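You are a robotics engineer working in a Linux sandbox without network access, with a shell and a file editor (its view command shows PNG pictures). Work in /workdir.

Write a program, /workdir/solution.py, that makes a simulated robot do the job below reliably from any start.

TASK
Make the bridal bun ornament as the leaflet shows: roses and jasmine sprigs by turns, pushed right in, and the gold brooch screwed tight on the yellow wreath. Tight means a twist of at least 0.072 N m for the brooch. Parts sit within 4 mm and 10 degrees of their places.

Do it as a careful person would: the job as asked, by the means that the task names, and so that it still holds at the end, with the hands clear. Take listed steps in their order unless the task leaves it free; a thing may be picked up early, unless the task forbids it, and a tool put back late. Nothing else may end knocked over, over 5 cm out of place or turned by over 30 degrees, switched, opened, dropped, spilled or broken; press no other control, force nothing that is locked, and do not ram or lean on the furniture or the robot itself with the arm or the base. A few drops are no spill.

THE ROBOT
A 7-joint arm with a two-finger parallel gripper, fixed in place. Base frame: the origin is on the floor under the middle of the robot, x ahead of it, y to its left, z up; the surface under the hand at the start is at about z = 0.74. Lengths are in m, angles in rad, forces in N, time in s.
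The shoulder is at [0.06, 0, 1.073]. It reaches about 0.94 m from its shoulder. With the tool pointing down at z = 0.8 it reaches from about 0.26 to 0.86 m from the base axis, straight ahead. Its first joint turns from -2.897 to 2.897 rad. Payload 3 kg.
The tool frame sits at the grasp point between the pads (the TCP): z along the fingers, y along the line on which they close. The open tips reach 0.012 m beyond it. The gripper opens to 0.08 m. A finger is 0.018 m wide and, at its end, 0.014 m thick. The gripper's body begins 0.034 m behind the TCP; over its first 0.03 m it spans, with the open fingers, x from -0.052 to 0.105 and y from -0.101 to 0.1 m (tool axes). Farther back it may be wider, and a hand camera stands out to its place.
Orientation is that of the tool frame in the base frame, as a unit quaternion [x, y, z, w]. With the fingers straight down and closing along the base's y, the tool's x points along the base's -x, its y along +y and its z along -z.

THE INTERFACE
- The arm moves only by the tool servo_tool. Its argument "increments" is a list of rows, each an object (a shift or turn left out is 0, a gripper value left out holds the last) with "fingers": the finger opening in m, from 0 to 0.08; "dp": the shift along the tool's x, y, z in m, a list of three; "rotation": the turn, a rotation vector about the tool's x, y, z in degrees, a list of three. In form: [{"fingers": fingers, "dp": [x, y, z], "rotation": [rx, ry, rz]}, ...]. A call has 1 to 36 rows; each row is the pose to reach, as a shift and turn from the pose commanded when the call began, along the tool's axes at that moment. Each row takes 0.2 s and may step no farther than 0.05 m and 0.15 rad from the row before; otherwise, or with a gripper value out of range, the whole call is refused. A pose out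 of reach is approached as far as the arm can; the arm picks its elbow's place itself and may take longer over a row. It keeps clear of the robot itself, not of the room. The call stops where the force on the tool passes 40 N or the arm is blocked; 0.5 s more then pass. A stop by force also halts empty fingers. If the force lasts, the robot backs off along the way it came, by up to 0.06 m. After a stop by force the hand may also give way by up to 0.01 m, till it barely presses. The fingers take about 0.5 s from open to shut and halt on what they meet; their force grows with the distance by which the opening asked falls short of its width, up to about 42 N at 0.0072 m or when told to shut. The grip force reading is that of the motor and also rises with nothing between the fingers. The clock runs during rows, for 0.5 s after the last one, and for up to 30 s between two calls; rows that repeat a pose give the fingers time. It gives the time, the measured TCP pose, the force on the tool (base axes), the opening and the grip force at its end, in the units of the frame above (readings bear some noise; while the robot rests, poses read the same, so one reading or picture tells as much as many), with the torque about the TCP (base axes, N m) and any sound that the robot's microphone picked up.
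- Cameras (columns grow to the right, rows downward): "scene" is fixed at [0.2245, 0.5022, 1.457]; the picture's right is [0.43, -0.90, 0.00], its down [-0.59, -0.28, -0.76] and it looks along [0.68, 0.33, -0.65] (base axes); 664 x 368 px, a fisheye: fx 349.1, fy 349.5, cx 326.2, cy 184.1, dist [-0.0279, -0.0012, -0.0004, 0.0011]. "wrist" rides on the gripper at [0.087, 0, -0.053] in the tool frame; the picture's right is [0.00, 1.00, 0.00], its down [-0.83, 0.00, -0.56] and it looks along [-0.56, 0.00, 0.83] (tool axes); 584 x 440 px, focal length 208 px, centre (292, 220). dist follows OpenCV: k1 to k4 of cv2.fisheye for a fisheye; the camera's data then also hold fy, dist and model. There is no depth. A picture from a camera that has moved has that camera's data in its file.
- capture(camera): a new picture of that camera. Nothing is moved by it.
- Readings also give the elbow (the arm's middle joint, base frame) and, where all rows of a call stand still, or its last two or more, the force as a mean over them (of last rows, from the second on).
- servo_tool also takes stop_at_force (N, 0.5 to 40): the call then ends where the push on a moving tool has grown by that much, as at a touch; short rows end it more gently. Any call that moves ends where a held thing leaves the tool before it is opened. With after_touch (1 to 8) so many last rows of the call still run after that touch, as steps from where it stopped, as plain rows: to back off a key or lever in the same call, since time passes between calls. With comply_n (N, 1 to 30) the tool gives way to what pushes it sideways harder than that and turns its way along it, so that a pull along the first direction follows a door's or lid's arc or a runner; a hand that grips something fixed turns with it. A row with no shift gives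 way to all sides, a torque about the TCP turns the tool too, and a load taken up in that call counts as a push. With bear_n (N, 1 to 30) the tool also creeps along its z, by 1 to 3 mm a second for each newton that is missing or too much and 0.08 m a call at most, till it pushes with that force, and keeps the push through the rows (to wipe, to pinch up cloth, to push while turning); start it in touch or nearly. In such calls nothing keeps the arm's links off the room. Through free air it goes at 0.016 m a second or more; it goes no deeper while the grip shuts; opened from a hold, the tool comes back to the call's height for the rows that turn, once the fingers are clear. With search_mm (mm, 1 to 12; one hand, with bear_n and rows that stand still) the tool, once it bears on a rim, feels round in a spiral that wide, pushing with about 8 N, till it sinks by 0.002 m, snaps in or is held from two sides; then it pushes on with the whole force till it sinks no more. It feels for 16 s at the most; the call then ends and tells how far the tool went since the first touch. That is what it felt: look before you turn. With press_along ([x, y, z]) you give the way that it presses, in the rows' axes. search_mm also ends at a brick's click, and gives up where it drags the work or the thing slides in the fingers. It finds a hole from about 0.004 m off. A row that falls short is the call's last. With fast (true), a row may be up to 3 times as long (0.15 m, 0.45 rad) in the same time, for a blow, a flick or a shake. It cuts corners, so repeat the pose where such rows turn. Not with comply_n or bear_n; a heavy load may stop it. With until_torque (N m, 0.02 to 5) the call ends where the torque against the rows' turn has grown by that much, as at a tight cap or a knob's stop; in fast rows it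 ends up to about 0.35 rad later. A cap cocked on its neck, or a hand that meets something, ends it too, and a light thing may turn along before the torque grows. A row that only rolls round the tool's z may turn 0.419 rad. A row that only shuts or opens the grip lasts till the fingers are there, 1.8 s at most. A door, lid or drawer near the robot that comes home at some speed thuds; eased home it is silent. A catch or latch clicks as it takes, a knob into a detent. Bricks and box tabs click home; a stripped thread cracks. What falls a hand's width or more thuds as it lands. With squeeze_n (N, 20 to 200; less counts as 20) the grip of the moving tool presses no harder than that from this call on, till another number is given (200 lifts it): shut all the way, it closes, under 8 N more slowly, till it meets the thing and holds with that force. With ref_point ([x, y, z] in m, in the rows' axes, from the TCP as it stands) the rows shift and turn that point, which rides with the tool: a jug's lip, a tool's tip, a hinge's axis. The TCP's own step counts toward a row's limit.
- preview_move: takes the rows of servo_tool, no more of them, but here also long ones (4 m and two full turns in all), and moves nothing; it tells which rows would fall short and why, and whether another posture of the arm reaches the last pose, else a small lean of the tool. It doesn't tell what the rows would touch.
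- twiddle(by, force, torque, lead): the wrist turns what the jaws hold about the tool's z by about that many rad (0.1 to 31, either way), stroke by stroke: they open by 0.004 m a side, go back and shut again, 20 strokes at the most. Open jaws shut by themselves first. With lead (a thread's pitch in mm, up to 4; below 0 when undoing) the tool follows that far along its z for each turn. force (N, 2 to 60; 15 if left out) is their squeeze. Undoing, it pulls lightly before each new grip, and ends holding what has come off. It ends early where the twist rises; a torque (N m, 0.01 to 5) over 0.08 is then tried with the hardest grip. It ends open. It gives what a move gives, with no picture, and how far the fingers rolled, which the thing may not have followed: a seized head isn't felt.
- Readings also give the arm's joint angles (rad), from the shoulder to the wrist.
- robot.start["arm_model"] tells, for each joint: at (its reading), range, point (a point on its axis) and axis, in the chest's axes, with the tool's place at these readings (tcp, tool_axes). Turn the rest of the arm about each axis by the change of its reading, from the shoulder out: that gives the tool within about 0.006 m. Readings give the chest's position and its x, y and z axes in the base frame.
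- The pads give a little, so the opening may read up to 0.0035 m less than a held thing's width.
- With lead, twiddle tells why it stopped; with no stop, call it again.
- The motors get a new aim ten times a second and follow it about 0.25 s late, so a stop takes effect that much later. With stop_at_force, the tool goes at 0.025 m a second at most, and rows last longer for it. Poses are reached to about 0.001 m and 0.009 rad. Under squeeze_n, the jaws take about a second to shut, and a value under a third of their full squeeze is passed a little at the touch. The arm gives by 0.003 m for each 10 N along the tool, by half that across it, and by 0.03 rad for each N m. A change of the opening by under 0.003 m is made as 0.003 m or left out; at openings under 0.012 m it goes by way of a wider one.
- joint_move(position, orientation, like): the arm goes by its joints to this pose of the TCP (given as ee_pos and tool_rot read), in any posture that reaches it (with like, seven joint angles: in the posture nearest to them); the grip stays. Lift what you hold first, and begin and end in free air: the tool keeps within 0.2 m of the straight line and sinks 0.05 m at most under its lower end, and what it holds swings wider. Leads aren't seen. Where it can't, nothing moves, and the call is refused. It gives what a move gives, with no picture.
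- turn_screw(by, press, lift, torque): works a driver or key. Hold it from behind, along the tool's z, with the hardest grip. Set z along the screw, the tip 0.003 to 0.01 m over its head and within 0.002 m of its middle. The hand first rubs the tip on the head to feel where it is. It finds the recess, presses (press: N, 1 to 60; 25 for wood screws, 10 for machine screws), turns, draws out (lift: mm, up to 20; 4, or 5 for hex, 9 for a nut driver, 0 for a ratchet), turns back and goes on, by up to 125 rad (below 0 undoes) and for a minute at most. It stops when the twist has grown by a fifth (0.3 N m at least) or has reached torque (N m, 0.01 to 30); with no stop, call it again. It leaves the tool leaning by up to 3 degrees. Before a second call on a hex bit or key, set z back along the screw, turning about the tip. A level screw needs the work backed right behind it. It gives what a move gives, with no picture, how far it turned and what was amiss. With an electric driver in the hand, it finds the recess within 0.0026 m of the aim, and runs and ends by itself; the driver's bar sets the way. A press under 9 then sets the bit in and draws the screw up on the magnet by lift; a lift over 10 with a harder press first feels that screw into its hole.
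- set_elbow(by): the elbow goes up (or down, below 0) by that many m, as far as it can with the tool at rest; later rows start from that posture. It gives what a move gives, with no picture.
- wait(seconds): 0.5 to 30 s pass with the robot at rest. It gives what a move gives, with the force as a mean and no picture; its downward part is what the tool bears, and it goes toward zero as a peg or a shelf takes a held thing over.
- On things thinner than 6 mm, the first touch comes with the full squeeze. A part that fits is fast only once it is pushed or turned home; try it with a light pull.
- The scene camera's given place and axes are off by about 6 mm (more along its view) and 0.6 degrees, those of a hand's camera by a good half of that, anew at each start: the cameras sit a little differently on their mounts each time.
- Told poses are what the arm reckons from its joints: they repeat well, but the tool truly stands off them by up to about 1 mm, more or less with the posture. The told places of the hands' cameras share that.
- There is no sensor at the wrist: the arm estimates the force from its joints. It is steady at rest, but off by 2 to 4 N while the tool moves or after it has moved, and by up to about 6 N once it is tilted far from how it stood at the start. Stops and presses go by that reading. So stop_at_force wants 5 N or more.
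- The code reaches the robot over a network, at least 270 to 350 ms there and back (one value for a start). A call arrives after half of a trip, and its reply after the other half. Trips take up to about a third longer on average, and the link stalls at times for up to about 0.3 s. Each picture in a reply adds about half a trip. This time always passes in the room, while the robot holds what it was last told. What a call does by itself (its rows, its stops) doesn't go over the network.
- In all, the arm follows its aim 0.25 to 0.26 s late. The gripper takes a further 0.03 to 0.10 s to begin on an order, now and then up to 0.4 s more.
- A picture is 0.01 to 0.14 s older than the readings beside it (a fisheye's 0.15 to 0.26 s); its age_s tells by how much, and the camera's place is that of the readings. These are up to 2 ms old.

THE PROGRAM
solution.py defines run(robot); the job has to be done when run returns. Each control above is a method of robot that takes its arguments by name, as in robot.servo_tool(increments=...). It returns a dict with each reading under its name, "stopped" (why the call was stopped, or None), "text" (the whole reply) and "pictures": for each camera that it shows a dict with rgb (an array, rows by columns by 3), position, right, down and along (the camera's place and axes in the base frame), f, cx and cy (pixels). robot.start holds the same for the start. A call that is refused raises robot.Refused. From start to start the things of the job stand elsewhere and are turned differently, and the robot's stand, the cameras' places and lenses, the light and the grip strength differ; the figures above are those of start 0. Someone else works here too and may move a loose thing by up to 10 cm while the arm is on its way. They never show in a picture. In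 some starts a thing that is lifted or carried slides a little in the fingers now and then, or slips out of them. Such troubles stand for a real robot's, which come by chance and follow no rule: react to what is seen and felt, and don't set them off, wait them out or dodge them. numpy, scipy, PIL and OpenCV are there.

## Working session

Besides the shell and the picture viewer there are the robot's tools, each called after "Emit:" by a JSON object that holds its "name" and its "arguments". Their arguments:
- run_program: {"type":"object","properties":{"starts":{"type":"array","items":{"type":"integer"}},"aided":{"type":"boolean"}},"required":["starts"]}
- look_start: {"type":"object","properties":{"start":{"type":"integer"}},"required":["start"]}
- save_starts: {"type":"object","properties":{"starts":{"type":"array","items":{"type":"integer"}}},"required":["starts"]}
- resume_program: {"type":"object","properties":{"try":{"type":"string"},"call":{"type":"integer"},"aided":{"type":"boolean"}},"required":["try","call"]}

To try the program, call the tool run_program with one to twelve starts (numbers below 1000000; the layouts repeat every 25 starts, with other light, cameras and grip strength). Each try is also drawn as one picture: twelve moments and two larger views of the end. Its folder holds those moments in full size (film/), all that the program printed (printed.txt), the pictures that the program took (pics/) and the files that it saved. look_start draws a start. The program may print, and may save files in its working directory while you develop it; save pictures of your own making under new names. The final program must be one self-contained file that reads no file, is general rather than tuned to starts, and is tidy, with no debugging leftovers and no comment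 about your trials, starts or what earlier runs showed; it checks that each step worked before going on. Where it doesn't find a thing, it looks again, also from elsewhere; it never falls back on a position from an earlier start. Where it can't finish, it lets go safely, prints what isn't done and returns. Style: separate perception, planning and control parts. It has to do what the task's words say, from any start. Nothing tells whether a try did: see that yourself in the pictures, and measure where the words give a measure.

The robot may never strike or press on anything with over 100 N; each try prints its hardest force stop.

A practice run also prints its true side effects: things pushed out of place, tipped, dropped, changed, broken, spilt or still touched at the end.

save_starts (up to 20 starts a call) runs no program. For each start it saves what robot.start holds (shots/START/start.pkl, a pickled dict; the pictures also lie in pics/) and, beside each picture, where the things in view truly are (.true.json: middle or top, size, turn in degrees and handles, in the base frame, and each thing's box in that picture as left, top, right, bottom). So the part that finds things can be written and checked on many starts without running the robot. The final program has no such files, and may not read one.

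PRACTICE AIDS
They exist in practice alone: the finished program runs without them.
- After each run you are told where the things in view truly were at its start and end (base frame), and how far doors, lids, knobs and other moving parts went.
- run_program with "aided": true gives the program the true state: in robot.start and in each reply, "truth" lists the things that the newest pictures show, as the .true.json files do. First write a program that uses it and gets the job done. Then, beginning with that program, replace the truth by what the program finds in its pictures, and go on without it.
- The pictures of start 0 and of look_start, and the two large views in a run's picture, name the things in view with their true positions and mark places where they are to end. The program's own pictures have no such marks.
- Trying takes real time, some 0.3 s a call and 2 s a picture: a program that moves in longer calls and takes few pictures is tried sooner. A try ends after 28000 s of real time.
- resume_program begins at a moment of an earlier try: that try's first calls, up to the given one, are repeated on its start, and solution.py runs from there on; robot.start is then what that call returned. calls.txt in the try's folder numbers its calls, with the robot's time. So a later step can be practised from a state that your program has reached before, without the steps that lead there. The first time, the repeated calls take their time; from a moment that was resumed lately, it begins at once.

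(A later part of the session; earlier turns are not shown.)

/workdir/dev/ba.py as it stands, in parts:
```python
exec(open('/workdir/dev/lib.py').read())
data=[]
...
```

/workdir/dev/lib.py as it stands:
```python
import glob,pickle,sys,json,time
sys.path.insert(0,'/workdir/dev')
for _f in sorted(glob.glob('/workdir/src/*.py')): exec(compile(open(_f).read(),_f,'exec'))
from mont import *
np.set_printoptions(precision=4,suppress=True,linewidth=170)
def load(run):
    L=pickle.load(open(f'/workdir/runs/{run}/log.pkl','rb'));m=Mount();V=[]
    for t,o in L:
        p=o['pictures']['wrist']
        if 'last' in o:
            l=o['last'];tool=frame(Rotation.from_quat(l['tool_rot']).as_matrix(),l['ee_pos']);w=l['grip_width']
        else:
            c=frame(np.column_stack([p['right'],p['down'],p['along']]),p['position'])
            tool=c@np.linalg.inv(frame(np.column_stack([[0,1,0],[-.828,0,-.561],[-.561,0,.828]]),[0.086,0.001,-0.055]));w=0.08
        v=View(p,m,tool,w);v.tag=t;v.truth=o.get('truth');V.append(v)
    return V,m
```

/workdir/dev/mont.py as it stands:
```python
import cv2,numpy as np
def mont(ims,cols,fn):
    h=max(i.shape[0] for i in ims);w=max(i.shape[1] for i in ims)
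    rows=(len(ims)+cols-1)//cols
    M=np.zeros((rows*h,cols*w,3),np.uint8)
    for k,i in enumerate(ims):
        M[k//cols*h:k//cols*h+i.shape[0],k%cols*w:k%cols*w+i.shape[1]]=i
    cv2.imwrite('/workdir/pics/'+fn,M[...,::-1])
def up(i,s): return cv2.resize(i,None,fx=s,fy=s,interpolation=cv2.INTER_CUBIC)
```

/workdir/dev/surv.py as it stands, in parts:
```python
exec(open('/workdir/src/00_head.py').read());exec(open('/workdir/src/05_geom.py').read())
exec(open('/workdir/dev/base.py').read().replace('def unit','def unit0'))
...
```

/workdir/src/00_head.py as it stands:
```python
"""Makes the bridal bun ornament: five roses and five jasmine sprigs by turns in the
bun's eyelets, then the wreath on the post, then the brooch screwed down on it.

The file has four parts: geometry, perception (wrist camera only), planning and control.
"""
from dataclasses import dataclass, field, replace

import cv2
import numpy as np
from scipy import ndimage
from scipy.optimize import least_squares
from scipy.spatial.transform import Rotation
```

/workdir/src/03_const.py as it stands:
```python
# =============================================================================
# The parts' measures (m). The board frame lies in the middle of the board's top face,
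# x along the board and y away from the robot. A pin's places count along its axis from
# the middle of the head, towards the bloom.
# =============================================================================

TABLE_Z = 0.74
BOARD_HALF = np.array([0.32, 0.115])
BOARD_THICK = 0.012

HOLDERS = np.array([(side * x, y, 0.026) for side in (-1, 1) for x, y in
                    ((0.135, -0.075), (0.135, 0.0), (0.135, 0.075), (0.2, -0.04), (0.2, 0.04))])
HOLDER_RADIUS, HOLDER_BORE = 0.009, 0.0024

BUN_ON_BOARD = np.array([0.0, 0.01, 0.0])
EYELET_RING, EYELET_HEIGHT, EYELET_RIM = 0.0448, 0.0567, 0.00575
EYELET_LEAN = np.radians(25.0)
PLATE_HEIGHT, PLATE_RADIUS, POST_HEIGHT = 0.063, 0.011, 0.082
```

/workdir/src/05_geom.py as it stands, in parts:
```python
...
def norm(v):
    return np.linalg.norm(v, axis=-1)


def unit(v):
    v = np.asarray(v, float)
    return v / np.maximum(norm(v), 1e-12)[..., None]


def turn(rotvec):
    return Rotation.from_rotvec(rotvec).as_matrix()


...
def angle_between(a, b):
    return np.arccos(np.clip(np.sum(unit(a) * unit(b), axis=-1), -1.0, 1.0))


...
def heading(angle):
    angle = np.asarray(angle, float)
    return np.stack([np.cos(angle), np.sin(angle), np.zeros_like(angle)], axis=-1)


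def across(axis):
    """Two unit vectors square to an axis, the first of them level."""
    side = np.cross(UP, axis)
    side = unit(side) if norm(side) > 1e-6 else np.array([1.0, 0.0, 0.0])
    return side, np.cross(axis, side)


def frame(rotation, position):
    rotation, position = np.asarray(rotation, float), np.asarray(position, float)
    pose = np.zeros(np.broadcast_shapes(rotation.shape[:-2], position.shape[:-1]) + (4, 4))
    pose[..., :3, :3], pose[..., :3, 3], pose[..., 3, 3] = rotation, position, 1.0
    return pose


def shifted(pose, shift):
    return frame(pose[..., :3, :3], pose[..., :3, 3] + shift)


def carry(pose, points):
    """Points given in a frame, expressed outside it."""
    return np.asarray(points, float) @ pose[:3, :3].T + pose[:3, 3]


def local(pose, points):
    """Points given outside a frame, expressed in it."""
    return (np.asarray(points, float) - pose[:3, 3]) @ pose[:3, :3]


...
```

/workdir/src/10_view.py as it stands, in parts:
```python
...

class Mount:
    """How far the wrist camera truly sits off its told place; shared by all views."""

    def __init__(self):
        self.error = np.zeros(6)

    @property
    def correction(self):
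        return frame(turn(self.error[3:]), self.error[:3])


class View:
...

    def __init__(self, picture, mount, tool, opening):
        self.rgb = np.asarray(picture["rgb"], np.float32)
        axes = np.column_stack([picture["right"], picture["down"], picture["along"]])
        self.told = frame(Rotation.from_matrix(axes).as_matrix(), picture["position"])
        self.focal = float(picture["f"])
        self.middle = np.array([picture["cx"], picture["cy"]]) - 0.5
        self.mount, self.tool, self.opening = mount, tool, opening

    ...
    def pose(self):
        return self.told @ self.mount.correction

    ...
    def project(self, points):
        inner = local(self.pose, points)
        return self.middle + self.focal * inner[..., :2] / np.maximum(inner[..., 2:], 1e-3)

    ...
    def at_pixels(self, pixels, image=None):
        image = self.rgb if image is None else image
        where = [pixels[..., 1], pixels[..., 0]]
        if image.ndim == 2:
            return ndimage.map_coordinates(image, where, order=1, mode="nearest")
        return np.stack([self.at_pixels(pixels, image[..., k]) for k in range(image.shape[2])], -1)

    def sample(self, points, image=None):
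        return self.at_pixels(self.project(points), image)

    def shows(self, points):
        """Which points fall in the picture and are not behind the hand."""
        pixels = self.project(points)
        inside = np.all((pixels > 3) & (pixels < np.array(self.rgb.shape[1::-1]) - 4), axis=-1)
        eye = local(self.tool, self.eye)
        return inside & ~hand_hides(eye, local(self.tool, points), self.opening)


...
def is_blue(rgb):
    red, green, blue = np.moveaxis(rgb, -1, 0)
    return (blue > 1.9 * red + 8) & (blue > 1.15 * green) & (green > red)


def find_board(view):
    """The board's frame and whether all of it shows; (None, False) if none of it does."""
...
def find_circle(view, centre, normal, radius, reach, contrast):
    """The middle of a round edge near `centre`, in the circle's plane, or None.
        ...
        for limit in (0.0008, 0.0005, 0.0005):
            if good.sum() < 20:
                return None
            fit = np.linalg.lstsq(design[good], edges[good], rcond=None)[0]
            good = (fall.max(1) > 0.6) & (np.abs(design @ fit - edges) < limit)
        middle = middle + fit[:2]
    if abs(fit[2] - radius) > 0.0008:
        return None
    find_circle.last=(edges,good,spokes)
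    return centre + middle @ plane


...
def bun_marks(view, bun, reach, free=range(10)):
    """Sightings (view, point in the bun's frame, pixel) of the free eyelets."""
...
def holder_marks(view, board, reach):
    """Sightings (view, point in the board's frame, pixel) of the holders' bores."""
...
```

View /workdir/pics/m1.png

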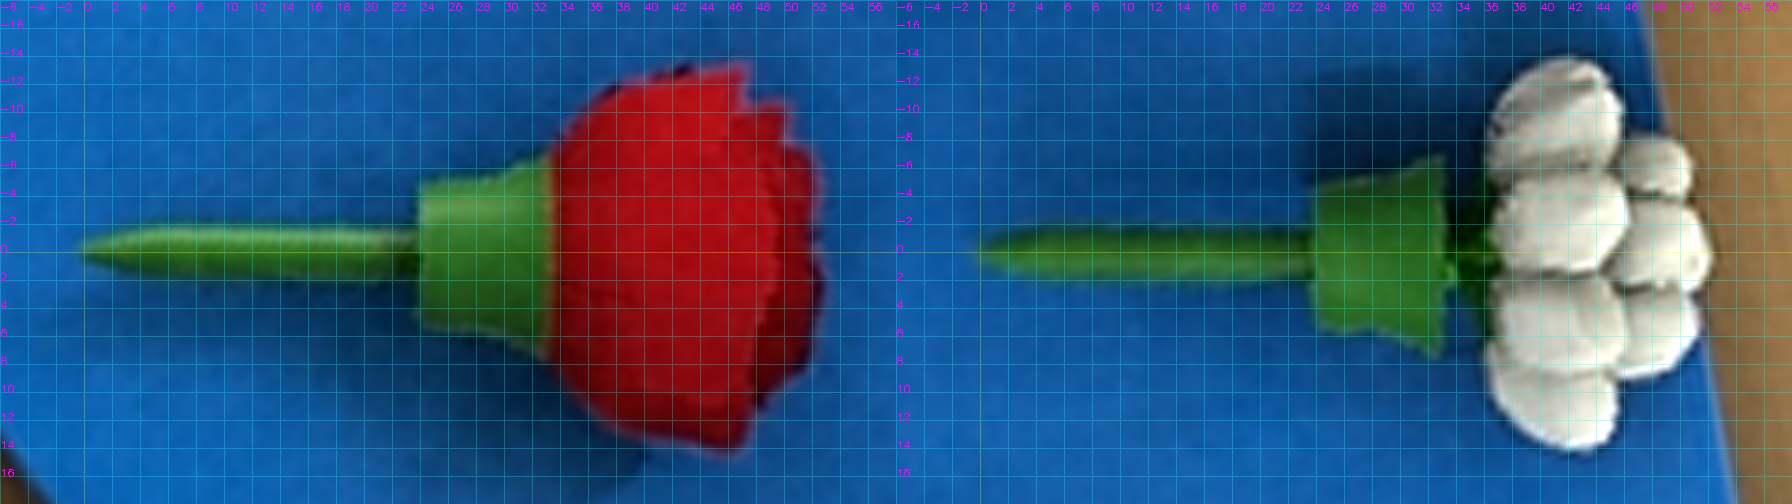

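```bash
cd /workdir; python3 - <<'E'
import re
s=open('src/10_view.py').read()
s=s.replace('''class Mount:
    """How far the wrist camera truly sits off its told place; shared by all views."""

    def __init__(self):
        self.error = np.zeros(6)

    @property
    def correction(self):
        return frame(turn(self.error[3:]), self.error[:3])
''','''class Camera:
    """What is learnt of the wrist camera in a run and shared by all its views: how far it
    truly sits off its told place, and how it renders the table and the board."""

    def __init__(self):
        self.correction = np.eye(4)
        self.wood = np.array([190.0, 140.0, 80.0])
        self.blue = np.array([15.0, 105.0, 200.0])

    def learn_colours(self, view, board):
        grid = np.stack(np.meshgrid(np.linspace(-1, 1, 40), np.linspace(-1, 1, 20), [0.0]), -1)
        grid = grid.reshape(-1, 3)
        rim = grid[np.abs(grid).max(1) == 1] * [*(BOARD_HALF + 0.04), 0] - BOARD_THICK * UP
        self.wood = np.median(view.sample(carry(board, rim)), 0)
        self.blue = np.median(view.sample(carry(board, grid * [*BOARD_HALF, 0])), 0)

    def tints(self, rgb):
        """How green, red, white, yellow and wooden each pixel is, from 0 to 1."""
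        level = np.median(rgb[is_blue(rgb), 2]) / self.blue[2] if is_blue(rgb).sum() > 5000 else 1.0
        rgb = rgb / np.clip(level, 0.6, 1.5)
        off_plane = np.cross(self.blue, self.wood)
        off_plane /= off_plane[1]
        unmix = np.linalg.pinv(np.array([self.wood, self.blue]))
        wood, blue = np.moveaxis(rgb @ unmix, -1, 0)
        rgb = rgb * 140.0 / self.wood[1]
        excess = rgb @ off_plane
        r, g, b = np.moveaxis(rgb, -1, 0)
        grey = np.minimum(wood, blue / 0.5)
        tints = {"green": excess / (0.2 * g + 16) * ramp(g / (r + 1), 0.85, 1.0),
                 "red": ramp((r - 1.9 * g + 25) / (r + g + 20), 0.1, 0.55) * ramp(
                     (r + 25) / (b + 5), 1.2, 1.8),
                 "white": ramp(grey, 0.12, 0.45) * ramp(blue / (wood + 0.02), 0.14, 0.3),
                 "yellow": ramp(excess, 8, 25) * ramp(r / (g + 1), 0.95, 1.1),
                 "wood": ramp(wood, 0.1, 0.2) * ramp(-np.abs(blue) / (np.abs(wood) + 0.02), -0.2, -0.12)
                 * ramp(-np.abs(excess), -18, -12)}
        return {name: np.clip(tint, 0, 1).astype(np.float32) for name, tint in tints.items()}


def ramp(value, low, high):
    return np.clip((value - low) / (high - low), 0.0, 1.0)
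''')
s=s.replace('picture, mount, tool','picture, camera, tool').replace('self.mount, self.tool, self.opening = mount, tool, opening','self.camera, self.tool, self.opening = camera, tool, opening').replace('self.mount.correction','self.camera.correction')
s=s.replace('''    @property
    def eye(self):''','''    @cached_property
    def tints(self):
        return self.camera.tints(self.rgb)

    @property
    def eye(self):''')
s=s.replace("    find_circle.last=(edges,good,spokes)\n","")
s+='''def nudged(pose, change):
    """A level frame shifted along its own axes and turned about the vertical."""
    return pose @ frame(turn(change[3] * UP), change[:3])


def mark_errors(marks, pose):
    return np.ravel([view.project(carry(pose, point)) - pixel for view, point, pixel in marks])


def calibrate(camera, views, board):
    """Finds the camera's mounting error, and with it the frames of the board and the bun,
    from the holders and eyelets as seen from several sides. None if they don't agree."""
    change = np.zeros(14)
    bun = shifted(board, board[:3, :3] @ BUN_ON_BOARD)
    slack = np.array([0.01] * 3 + [0.015] * 3 + [0.05] * 8)

    def apply(x):
        camera.correction = frame(turn(x[3:6]), x[:3])
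        return nudged(board, x[6:10]), nudged(bun, x[10:])

    def errors(x):
        new_board, new_bun = apply(x)
        return np.concatenate([mark_errors(bores, new_board), mark_errors(mouths, new_bun),
                               x / slack])

    for reach, scale in ((0.012, 1.5), (0.003, 0.5)):
        new_board, new_bun = apply(change)
        bores = [mark for view in views for mark in holder_marks(view, new_board, reach)]
        mouths = [mark for view in views if norm(view.eye - bun[:3, 3]) < 0.32
                  for mark in bun_marks(view, new_bun, reach)]
        if len(bores) < 12 or len(mouths) < 20:
            return None
        change = least_squares(errors, change, loss="cauchy", f_scale=scale, x_scale=0.001).x
    return apply(change) if np.median(np.abs(errors(change))) < 0.5 else None


'''
open('src/10_view.py','w').write(s)
s=open('src/00_head.py').read()
s=s.replace("replace\n","replace\nfrom functools import cached_property\n")
open('src/00_head.py','w').write(s)
s=open('dev/lib.py').read().replace('Mount()','Camera()');open('dev/lib.py','w').write(s)
E
cat >> src/03_const.py <<'E'
LEAFLET_WIDTH, LEAFLET_LENGTH, LEAFLET_LEAN = 0.42, 0.282, np.radians(20.0)

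HEAD_RADIUS, HEAD_TOP, CALYX_FOOT, PIN_TIP = 0.0135, 0.01, -0.018, -0.042

# The convex pieces of each kind of pin: their tint and outline as (place, radius).
STALK = (("green", ((PIN_TIP, 0.0005), (-0.04, 0.0013), (-0.037, 0.002), (CALYX_FOOT, 0.002))),
         ("green", ((CALYX_FOOT, 0.005), (-0.013, 0.0056))),
         ("green", ((-0.013, 0.0056), (-0.009, 0.0072))))
OUTLINES = {
    "rose": STALK + (("red", ((-0.009, 0.007), (-0.0065, 0.01), (-0.003, 0.0122),
                              (0.005, 0.0135), (0.008, 0.0103), (HEAD_TOP, 0.0068))),),
    "jasmine": STALK + (("white", ((-0.0055, 0.0078), (-0.0038, 0.0108), (0.0005, 0.013),
                                   (0.003, 0.0118), (0.0085, 0.0066), (0.0102, 0.0015))),),
}


E
cat > src/12_scene.py <<'E'
@dataclass(eq=False)
class Part:
    """A loose part: the middle of what is gripped, and its axis towards its show side."""
    kind: str
    centre: np.ndarray
    axis: np.ndarray

    def at(self, place):
        return self.centre + np.multiply.outer(place, self.axis)

    def moved(self, pose):
        return Part(self.kind, carry(pose, self.centre), pose[:3, :3] @ self.axis)


@dataclass
class Bench:
    """What stays put: the frames of the board and the bun, the table's left, right and front
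    edges in the board's frame, the frame at the middle of the leaflet's foot, and the spots
    where other things lie."""
    board: np.ndarray
    bun: np.ndarray
    edges: tuple = (-0.45, 0.45, -0.2)
    leaflet: np.ndarray = None
    clutter: np.ndarray = field(default_factory=lambda: np.zeros((0, 3)))

    def floor_at(self, points):
        """The height of the board or the table under the points."""
        on_board = np.all(np.abs(local(self.board, points)[..., :2]) < BOARD_HALF, axis=-1)
        return self.board[2, 3] - BOARD_THICK * ~on_board

    def is_open(self, points):
        """Which points lie over the table, off the leaflet and off other things."""
        x, y, _ = np.moveaxis(local(self.board, points), -1, 0)
        free = (x > self.edges[0]) & (x < self.edges[1]) & (y > self.edges[2] - 0.01)
        along, behind, _ = np.moveaxis(local(self.leaflet, points), -1, 0)
        free &= (np.abs(along) > LEAFLET_WIDTH / 2) | (behind < 0.002)
        for spot in self.clutter:
            free &= norm((points - spot)[..., :2]) > 0.02
        return free


CELL = 0.0025


def table_grid(board, height):
    """A level grid of points over the board and the table round it, indexed by x and y."""
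    x, y = np.arange(-0.65, 0.65, CELL), np.arange(-0.3, 0.34, CELL)
    return carry(board, np.stack(np.meshgrid(x, y, [height], indexing="ij"), -1)[:, :, 0])


def seen_from_above(view, grid):
    coarse = view.shows(grid[::2, ::2]) & (angle_between(view.eye - grid[::2, ::2], UP) < 1.0)
    return np.kron(coarse, np.ones((2, 2)))[:grid.shape[0], :grid.shape[1]]


def disc(radius):
    span = np.arange(-int(radius / CELL), int(radius / CELL) + 1) * CELL
    return (np.hypot(*np.meshgrid(span, span)) <= radius).astype(np.uint8)


def largest_patch(mask):
    labels, count = ndimage.label(mask)
    return labels == 1 + np.argmax(np.bincount(labels.ravel())[1:]) if count else mask


def find_leaflet(flat, paper):
    """The leaflet's frame from the near edge of the paper; `flat` is the grid of the mask
    `paper` in the board's frame, and so is the result. None if no such edge shows."""
    paper = cv2.morphologyEx(np.uint8(paper & (flat[..., 1] > BOARD_HALF[1] + 0.008)),
                             cv2.MORPH_CLOSE, disc(0.005))
    paper = largest_patch(paper > 0)
    columns = np.flatnonzero(paper.any(1))
    edge = flat[columns, paper[columns].argmax(1)]
    if len(edge) * CELL < LEAFLET_WIDTH / 2:
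        return None
    best = None
    for yaw in np.radians(np.arange(-30, 30.1, 0.5)):
        depth = edge @ heading(yaw + np.pi / 2)
        close = np.abs(depth[:, None] - depth) < 0.003
        on_line = close[close.sum(1).argmax()]
        if best is None or on_line.sum() > best.sum():
            best = on_line
    foot = edge[best]
    if len(foot) * CELL < LEAFLET_WIDTH / 2:
        return None
    slope, offset = np.polyfit(foot[:, 0], foot[:, 1], 1)
    x = (foot[0, 0] + foot[-1, 0]) / 2
    return frame(turn(np.arctan(slope) * UP), [x, offset + slope * x - CELL, -BOARD_THICK])


def assumed_leaflet(board):
    """Where to fear the leaflet while it hasn't been seen: right behind the board."""
    return board @ frame(np.eye(3), [0.0, BOARD_HALF[1] + 0.02, -BOARD_THICK])


def survey_bench(views, board, bun):
    """Maps the table's edges, the leaflet and whatever else lies on the table."""
    grid = table_grid(board, -BOARD_THICK)
    flat = local(board, grid)
    seen = np.array([seen_from_above(view, grid) for view in views])
    wood, paper = ((seen * [view.sample(grid, view.tints[tint]) for view in views]).sum(0)
                   / np.maximum(seen.sum(0), 1) for tint in ("wood", "white"))
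    on_board = np.all(np.abs(flat[..., :2]) < BOARD_HALF + 0.02, axis=-1)
    table = largest_patch(cv2.morphologyEx(np.uint8((wood > 0.4) | on_board), cv2.MORPH_OPEN,
                                           disc(0.008)) > 0)
    xs = flat[table.sum(1) * CELL > 0.1, 0, 0]
    ys = flat[0, table.sum(0) * CELL > 0.4, 1]
    leaflet = find_leaflet(flat, (paper > 0.6) & (np.abs(flat[..., 0]) < BOARD_HALF[0] + 0.05))
    bench = Bench(board, bun, (xs[0], xs[-1], ys[0]),
                  assumed_leaflet(board) if leaflet is None else board @ leaflet)
    along, behind, _ = np.moveaxis(local(bench.leaflet, grid), -1, 0)
    hidden = (behind > -0.01) & (np.abs(along) < LEAFLET_WIDTH / 2 + 0.01 + 0.6 * behind)
    foreign = (wood < 0.3) & seen.any(0) & ~on_board & ~hidden & bench.is_open(grid)
    labels, _ = ndimage.label(cv2.morphologyEx(np.uint8(foreign), cv2.MORPH_OPEN, disc(0.008)))
    large = (labels > 0) & (np.bincount(labels.ravel())[labels] * CELL ** 2 > 0.005)
    bench.clutter = grid[::8, ::8][large[::8, ::8]]
    return bench


def bun_balls(bun):
    """Balls (x, y, z, radius) that fill the bun, its base and its post."""
    def ring(count, spread, height, radius):
        centres = heading(np.arange(count) * 2 * np.pi / count) * spread + height * UP
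        return np.column_stack([carry(bun, centres), np.full(count, radius)])
    return np.vstack([ring(20, 0.028, 0.028, 0.034), ring(1, 0.0, 0.014, 0.05),
                      ring(28, 0.06, 0.004, 0.009)]
                     + [ring(1, 0.0, POST_HEIGHT - drop, 0.003) for drop in (0.002, 0.007, 0.012)])


def holder_balls(board):
    """Balls that fill the holders."""
    sides = heading(np.arange(6) * np.pi / 3) * 0.006 - 0.003 * UP
    one = np.vstack([np.column_stack([sides, np.full(6, 0.004)]),
                     [[0, 0, -0.01, 0.0095], [0, 0, -0.02, 0.0095]]])
    return np.vstack([one + [*top, 0.0] for top in carry(board, HOLDERS)])


def behind_balls(eye, points, balls):
    """Which points one of the balls hides from the eye."""
    ways = points - eye
    lengths = norm(ways)[..., None]
    offsets = balls[:, :3] - eye
    along = np.minimum((ways / lengths) @ offsets.T, lengths)
    reach = 2 * along * ((ways / lengths) @ offsets.T) - along ** 2
    return np.any((np.sum(offsets ** 2, 1) - reach < balls[:, 3] ** 2) & (along > 0), axis=-1)


def in_sight(view, points, bench):
    balls = np.vstack([bun_balls(bench.bun)[:21], holder_balls(bench.board)])
    middle = points.reshape(-1, 3).mean(0)
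    spread = norm(points - middle).max()
    near = norm(np.cross(balls[:, :3] - view.eye, unit(middle - view.eye))) < spread + balls[:, 3]
    return view.shows(points) & ~behind_balls(view.eye, points, balls[near])


def ring_mean(image, inner, outer):
    kernel = np.float32(disc(outer))
    if inner > 0:
        hole = disc(inner)
        kernel -= np.pad(hole, (len(kernel) - len(hole)) // 2)
    return cv2.filter2D(image, -1, kernel / kernel.sum())


def peaks(views, bench, heights, pattern, least):
    """The spots over the table where all views agree on a round pattern, best first, as
    (score, point). The pattern is a list of (weight, tint, inner radius, outer radius)."""
    found = []
    for height in heights:
        grid = table_grid(bench.board, height)
        total, count = np.zeros(grid.shape[:2]), np.zeros(grid.shape[:2])
        for view in views:
            pixels = view.project(grid)
            maps = {tint: view.at_pixels(pixels, view.tints[tint]) for _, tint, _, _ in pattern}
            weight = seen_from_above(view, grid) * unit(view.eye - grid)[..., 2] ** 4
            total += weight * sum(gain * ring_mean(maps[tint], inner, outer)
                                  for gain, tint, inner, outer in pattern)
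            count += weight
        score = total / np.maximum(count, 0.05)
        for i, j in np.argwhere((score == ndimage.maximum_filter(score, 7)) & (score > least)):
            found.append((score[i, j], grid[i, j]))
    kept = []
    for score, point in sorted(found, key=lambda peak: -peak[0]):
        if bench.is_open(point) and all(norm((point - other)[:2]) > 0.018 for _, other in kept):
            kept.append((score, point))
    return kept


def sphere_directions(count):
    k = np.arange(count) + 0.5
    height = 1 - 2 * k / count
    return heading(k * np.pi * (3 - 5 ** 0.5)) * np.sqrt(1 - height ** 2)[:, None] + np.outer(height, UP)


def stalk_support(views, bench, centre, axes):
    """How well the green in the views bears out a stalk that leaves `centre` against each axis."""
    places = np.array([-0.011, -0.013, -0.015, -0.017, -0.021, -0.025, -0.029, -0.033, -0.037])
    points = centre + axes[:, None] * places[:, None]
    support, weights = np.zeros(len(axes)), 0.0
    for view in views:
        if view.shows(centre):
            weight = norm(view.eye - centre) ** -2
            clear = in_sight(view, points, bench) & ~behind_balls(
                view.eye, points, np.array([[*centre, 0.0105]]))
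            green = np.minimum(1.6 * view.sample(points, view.tints["green"]), 1.0)
            support += weight * np.mean(clear * (green - 0.3), axis=1)
            weights += weight
    return support / max(weights, 1e-9)


def guess_pin(views, bench, kind, centre):
    """The pin whose head is at `centre`, with its stalk where the most green is."""
    axes = sphere_directions(1500)
    tips = centre + PIN_TIP * axes
    axes = axes[tips[:, 2] > bench.floor_at(tips) - 0.008]
    return Part(kind, centre, axes[stalk_support(views, bench, centre, axes).argmax()])


def outline_of(view, part):
    """Points on the part's outline as the view shows it: for each tint the points in
    space and the outward normals in the picture."""
    first, second = across(part.axis)
    angles = np.linspace(0, 2 * np.pi, 36, endpoint=False)
    spokes = np.outer(np.cos(angles), first) + np.outer(np.sin(angles), second)
    pieces = []
    for tint, profile in OUTLINES[part.kind]:
        cloud = np.vstack([part.at(place) + radius * spokes for place, radius in profile])
        hull = cloud[cv2.convexHull(np.float32(view.project(cloud)), returnPoints=False).ravel()]
        corners = view.project(hull)
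        sides = np.roll(corners, -1, 0) - corners
        normals = unit(sides[:, ::-1] * [1, -1])
        length = np.concatenate([[0.0], np.cumsum(norm(sides))])
        steps = np.arange(0.0, length[-1], 1.2)
        k = np.searchsorted(length, steps, side="right") - 1
        share = ((steps - length[k]) / norm(sides)[k])[:, None]
        pieces.append((tint, hull[k] + share * (np.roll(hull, -1, 0) - hull)[k], normals[k],
                       corners, normals))
    bloom_first = (view.eye - part.at(-0.009)) @ part.axis > 0
    outlines = []
    for index, (tint, points, normals, _, _) in enumerate(pieces):
        beyond = view.project(points) + normals
        keep = np.ones(len(points), bool)
        for other, (other_tint, _, _, corners, faces) in enumerate(pieces):
            if other != index and (other_tint == tint or (other > index) == bloom_first):
                keep &= np.max(beyond @ faces.T - np.sum(corners * faces, 1), axis=1) > 0.5
        outlines.append((tint, points[keep], normals[keep]))
    return outlines


def edge_offsets(view, tint, pixels, normals, reach):
    """How far along each normal the tint truly ends (pixels), and how surely."""
    step, lag = 0.5, 3
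    offsets = np.arange(-reach - lag * step, reach + (lag + 0.5) * step, step)
    where = pixels[:, None] + offsets[:, None] * normals[:, None]
    shade = view.at_pixels(where, view.tints[tint])
    change = norm(ndimage.gaussian_filter1d(view.at_pixels(where), 1.2, axis=1, order=1))
    fall = np.maximum(shade[:, :-2 * lag] - shade[:, 2 * lag:], 0)
    nearness = np.exp(-0.5 * (offsets[lag:-lag] / reach) ** 2)
    best = np.argmax(fall * np.sqrt(change[:, lag:-lag]) * nearness, axis=1)
    rows = np.arange(len(pixels))
    window = best[:, None] + np.arange(2 * lag + 1)
    ridge = change[rows[:, None], window]
    ridge = np.maximum(ridge - 0.7 * ridge.max(1, keepdims=True), 0) + 1e-9
    return np.sum(ridge * offsets[window], 1) / ridge.sum(1), ramp(fall[rows, best], 0.1, 0.4)


def fit_pin(views, part, bench=None, reaches=(0.005, 0.004, 0.003, 0.002, 0.0015, 0.0015)):
    """Fits the pin's outline to the edges in the views. Gives the pin, and the share of the
    head's and of the stalk's outline that was found."""
    shares = (0.0, 0.0)
    for reach in reaches:
        swings = np.array(across(part.axis))
        rows, gaps, weights, hits = [], [], [], {True: [], False: []}
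        for view in views:
            scale = view.focal / norm(view.eye - part.centre)
            for tint, points, normals in outline_of(view, part):
                if len(points):
                    clear = view.shows(points) if bench is None else in_sight(view, points, bench)
                    points, normals = points[clear], normals[clear]
                if not len(points):
                    continue
                pixels = view.project(points)
                span = max(reach * scale, 2.0)
                gap, sure = edge_offsets(view, tint, pixels, normals, span)
                moves = [*np.eye(3), *(np.cross(s, points - part.centre) / 0.03 for s in swings)]
                rows.append(np.column_stack([np.sum(
                    (view.project(points + 1e-4 * move) - pixels) * normals, 1) / 1e-4
                    for move in moves]))
                rough = 0.0002 if tint == "green" else 0.0006
                noise = 0.4 + rough * scale
                gaps.append(gap)
                weights.append(np.sqrt(sure / (1 + (gap / max(noise, 0.3 * span)) ** 2)) / noise)
                hits[tint == "green"].extend(sure * (np.abs(gap) < 0.6 + 2 * noise))
        if not rows:
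            break
        weight = np.concatenate(weights)
        design = np.vstack([np.vstack(rows) * weight[:, None], np.eye(5) / 0.002])
        change = np.linalg.lstsq(design, np.append(np.concatenate(gaps) * weight, np.zeros(5)),
                                 rcond=None)[0]
        part = Part(part.kind, part.centre + change[:3], turn(change[3:] @ swings / 0.03) @ part.axis)
        shares = tuple(float(np.sum(hits[stalk])) / max(len(hits[stalk]), 1) for stalk in (False, True))
    return part, shares


def find_pins(views, bench, kind, avoid=()):
    """The pins of a kind that the views show, best first; none near the spots to avoid."""
    tint = OUTLINES[kind][-1][0]
    pattern = [(1.0, tint, 0.0, 0.009), (-0.8, tint, 0.018, 0.023)]
    found = []
    for score, centre in peaks(views, bench, (0.0, 0.012, 0.028, 0.044), pattern, 0.3)[:14]:
        if any(norm((centre - spot)[:2]) < room for spot, room in avoid):
            continue
        near = sorted((view for view in views if view.shows(centre)),
                      key=lambda view: norm(view.eye - centre))[:5]
        pin, (head, stalk) = fit_pin(near, guess_pin(near, bench, kind, centre), bench)
        found.append((score, head, stalk, pin))
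    return found


E
cat > dev/t1.py <<'E'
exec(open('/workdir/dev/lib.py').read())
def draw(v,parts,s=1):
    im=up(v.rgb.astype(np.uint8),s) if s>1 else v.rgb.astype(np.uint8).copy()
    for p in parts:
        for t,pts,n in outline_of(v,p):
            for u in (v.project(pts)+.5)*s-.5: cv2.circle(im,(int(round(u[0])),int(round(u[1]))),0 if s<3 else 1,(255,255,0),-1)
    return im
def match(p,truth):
    c=p.at(-0.016);t=min([t for t in truth if t['name'].startswith(p.kind)],key=lambda t:norm(c-t['centre']))
    return (c-t['centre'])*1000,np.degrees(angle_between(p.axis,UP))-t['tilt'],t['tilt']
if __name__=='__main__':
  ims=[]
  for run in sys.argv[1:]:
    V,m=load(run);t0=time.time()
    board,whole=find_board(V[0]);m.learn_colours(V[0],board)
    board,bun=calibrate(m,V,board);t1=time.time()
    B=survey_bench(V,board,bun);t2=time.time()
    tr={ (t['name'],tuple(t['centre'])):t for v in V for t in v.truth if 'centre' in t}.values()
    lf=[t for t in tr if 'leaflet' in t['name']]
    print(run,np.round(B.edges,3),'leaf',local(B.leaflet,lf[0]['centre']),np.degrees(np.arctan2(B.leaflet[1,0],B.leaflet[0,0]))-lf[0]['yaw'],len(B.clutter),m.wood,m.blue)
    P=[]
    for kind in('rose','jasmine'):
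        for sc,h,s,p in find_pins(V,B,kind):
            e,dt,tt=match(p,tr);print('  ',kind[0],f'{sc:.2f} {h:.2f} {s:.2f}',e.round(1),round(dt),tt,'' if norm(e)<3 else (local(board,p.centre)*1000).round())
            P.append(p)
    print(t1-t0,t2-t1,time.time()-t2)
    ims.append(draw(V[0],P));ims.append(np.uint8(255*np.stack([V[0].tints[k] for k in('red','green','white')],-1)));ims.append(np.uint8(255*np.stack([V[0].tints[k] for k in('wood','yellow','yellow')],-1)))
  mont([i[:320] for i in ims[:9]],3,'m1.png')
E
python3 dev/t1.py 008_start0 008_start2 008_start6
```

```text
008_start0 [-0.578  0.615 -0.197] leaf [0.0017 0.0951 0.1331] -0.030336203169156306 34 [165.1688 125.8336  74.6452] [ 26.7771  99.9116 171.7048]
   r 1.00 1.00 0.90 [-0.3 -0.  -0.2] 1 90 
   r 0.99 1.00 0.87 [-1.  -0.3  0. ] -1 90 
   r 0.99 1.00 0.85 [-0.5 -0.1 -0.6] -2 59 
   r 0.98 0.98 0.91 [-1.2  0.4 -0.1] 0 90 
   r 0.78 0.84 0.17 [-98.  162.9  -7.2] -9 90 [-472.  157.    8.]
   r 0.77 0.56 0.41 [-59.3 189.3   0.2] 39 90 [-468.  202.    3.]
   r 0.77 0.93 0.98 [-0.9  0.2 -0.7] -1 180 
   r 0.75 0.38 0.35 [-50.6 165.4  14.3] 22 90 [-444.  194.   21.]
   r 0.74 0.26 0.14 [40.4 55.3 10.8] -58 90 [267.  -2.  38.]
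   r 0.72 0.35 0.35 [-11.3 141.   22.5] -26 90 [-415.  180.   43.]
   r 0.70 0.48 0.15 [ 55.9 156.5  21.9] -18 90 [-374.  236.   40.]
   r 0.67 0.46 0.24 [-107.   149.5   17.4] -43 90 [-491.  125.   42.]
   r 0.66 0.29 0.24 [-83.  128.1  22.9] -48 90 [-440.  139.   48.]
   r 0.62 0.42 0.24 [-132.7  135.7   -3.9] 39 90 [-479.   96.   -1.]
   j 0.97 0.99 0.44 [ 1.1 -0.8 -0.5] 7 0 
   j 0.82 0.80 0.91 [-1.6 -0.3 -0.8] 4 90 
   j 0.81 0.94 0.88 [-1.2  0.1  1. ] 2 90 
   j 0.76 0.28 0.28 [-92.1 -59.1  24.4] 33 90 [-273.   -1.   29.]
   j 0.76 0.47 0.38 [67.8 -8.6 22.6] 49 72 [-130.  175.   11.]
   j 0.72 0.95 0.97 [-0.9  0.5 -0.8] -1 180 
   j 0.72 0.38 0.56 [-11.6 200.8  -6.2] -26 90 [-395.  230.   14.]
   j 0.71 0.51 0.23 [36.8 51.  22.8] 38 72 [-219.  207.   15.]
   j 0.70 0.51 0.00 [162.1 -86.9   9.4] 44 72 [-15. 181.  -0.]
   j 0.70 0.50 0.00 [136.7 -58.3   5.5] 34 72 [-59. 182.  -2.]
   j 0.70 0.28 0.41 [ -8.5 191.2   2.1] -29 90 [-385.  225.   23.]
   j 0.68 0.14 0.27 [-31.9 175.7  21.6] -16 90 [-368.  213.   39.]
   j 0.67 0.33 0.00 [142.8 130.3 -20.1] 81 0 [141. 178.  10.]
   j 0.67 0.37 0.45 [-213.3  210.9   14.3] 21 90 [-551.  107.   22.]
0.8106095790863037 0.5300502777099609 6.71340799331665
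008_start2 [-0.575  0.617 -0.197] leaf [0.0016 0.0948 0.1336] 0.37862912755883116 37 [169.6831 118.415   68.4684] [ 26.9973  94.9301 157.0821]
   r 1.00 1.00 0.46 [-0.  -0.6 -2.1] 0 54 
   r 0.98 1.00 0.82 [-0.7 -0.3 -0.6] -1 90 
   r 0.94 0.99 0.95 [-0.5  0.6 -1.5] 2 90 
   r 0.93 0.99 0.74 [ 0.1 -0.6 -1.2] 1 72 
   r 0.93 0.93 0.97 [-0.2  0.3 -0.5] 3 90 
   r 0.83 0.22 0.59 [-2.9 20.  29.6] -9 90 [ 151. -166.   34.]
   r 0.78 0.35 0.65 [ 7.7 -1.  15.6] -39 72 [  35. -176.   27.]
   r 0.78 0.55 0.09 [-191.3  331.8    5.1] 6 90 [-464.  155.   17.]
   r 0.77 0.73 0.20 [-199.3  336.1  -13.1] -9 90 [-476.  159.    3.]
   r 0.73 0.51 0.43 [-157.4  352.2    2.4] 46 90 [-462.  199.    5.]
   r 0.71 0.42 0.45 [-37.6 334.6  16.9] 54 90 [-364.  265.   18.]
   r 0.71 0.37 0.36 [-150.7  333.8   12.2] 21 90 [-442.  193.   20.]
   r 0.71 0.32 0.45 [-38.2 325.5  23.5] 45 90 [-355.  257.   26.]
   r 0.69 0.25 0.24 [-34.3 278.5  36.9] 20 90 [-338.  238.   45.]
   j 0.91 0.97 0.89 [-1.   0.9  0.2] -3 90 
   j 0.90 0.96 0.85 [-0.7  0.1 -0.9] -4 90 
   j 0.89 0.96 0.84 [ 0.5  0.  -0.4] 2 90 
   j 0.87 0.92 0.89 [-0.2 -0.6 -0.1] -3 90 
   j 0.83 0.40 0.00 [  1.5 123.8  -0.9] -37 90 [-201.  193.   22.]
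   j 0.80 0.48 0.21 [-89.2  51.5   4.9] 34 90 [-280.    0.   10.]
   j 0.77 0.96 0.92 [-0.7 -0.1 -1.3] -2 180 
   j 0.73 0.29 0.31 [ 17.4 183.    1.3] -68 90 [-237.  251.   30.]
   j 0.72 0.58 0.24 [44.  93.4 -3.4] 18 90 [-148.  200.    5.]
   j 0.71 0.45 0.00 [105.5  34.1 -15.2] 12 90 [-70. 198.  -5.]
   j 0.70 0.41 0.18 [ 21.1 186.3  -9.5] 14 90 [-249.  273.    0.]
   j 0.69 0.39 0.00 [121.   14.  -13.6] 17 90 [-44. 195.  -5.]
   j 0.68 0.29 0.00 [ 78.6 183.2  -6.3] -9 90 [123. 168.  10.]
   j 0.66 0.23 0.00 [122.   -6.7 -16.4] -48 90 [-28. 186.   9.]
0.7424306869506836 0.4673166275024414 6.432633399963379
008_start6 [-0.578  0.615 -0.197] leaf [0.001  0.0945 0.1334] 0.01106651188093366 20 [136.1056  95.6069  55.0887] [ 18.182   74.1798 133.1571]
   r 1.00 1.00 0.95 [ 0.   0.7 -0.5] 0 90 
   r 0.98 1.00 0.88 [ 0.5  0.8 -0.7] -1 54 
   r 0.97 1.00 0.88 [-0.2  0.  -0.4] 0 90 
   r 0.95 0.98 0.97 [ 0.1  0.3 -1. ] 1 138 
   r 0.93 1.00 0.98 [ 0.1  0.3 -0.7] 0 90 
   r 0.81 0.20 0.18 [-76.7 -27.5   0.4] -60 90 [267.   3.  28.]
   r 0.77 0.56 0.11 [-16.4 318.1   7.3] 0 90 [-462.  151.   21.]
   r 0.74 0.74 0.18 [-15.  321.9 -15.7] -37 90 [-472.  156.    7.]
   r 0.71 0.34 0.37 [ 69.3 304.2  23.3] -21 90 [-412.  179.   42.]
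   r 0.71 0.70 0.41 [ 17.4 361.3  -3.6] 36 90 [-472.  204.    0.]
   r 0.70 0.43 0.38 [ 59.5 337.6   7.7] -12 90 [-440.  193.   25.]
   r 0.70 0.64 0.40 [ 24.7 342.    8.5] 47 90 [-457.  196.   10.]
   r 0.68 0.45 0.22 [-29.4 318.5  15.8] -42 90 [-494.  125.   40.]
   r 0.67 0.32 0.08 [115.2 307.7  17.8] -73 90 [-369.  227.   46.]
   j 0.89 0.96 0.87 [ 0.5 -0.  -0.6] 3 90 
   j 0.87 0.93 0.88 [-0.5  0.6  0.2] -1 90 
   j 0.84 0.97 0.86 [ 0.   0.1 -0.1] -2 90 
   j 0.76 0.94 0.92 [-0.   0.6  0.4] 1 90 
   j 0.72 0.48 0.46 [-66.8  19.1   5.1] -59 90 [-271.   -0.   32.]
   j 0.71 0.59 0.29 [102.9   9.8   3.2] 16 90 [-90. 165.  12.]
   j 0.71 0.53 0.00 [226.  119.8 -12.7] 4 90 [178. 209.  -0.]
   j 0.70 0.53 0.00 [-21.8 -36.5  15.9] -154 180 [ 167. -199.   45.]
   j 0.69 0.89 0.96 [-0.   1.3 -1.7] -8 180 
   j 0.68 0.29 0.00 [189.4  96.7  24.6] -35 90 [161. 174.  47.]
   j 0.68 0.46 0.23 [73.1 37.2  0.1] 17 90 [-147.  159.    9.]
   j 0.68 0.45 0.00 [180.1 -35.4 -10.4] 18 90 [-15. 183.  -2.]
   j 0.66 0.40 0.35 [67.2 91.  -9.1] -41 90 [-182.  196.   15.]
   j 0.66 0.21 0.00 [229.4  84.3  18. ] -41 90 [199. 194.  42.]
0.7430400848388672 0.44809818267822266 6.60066819190979
```

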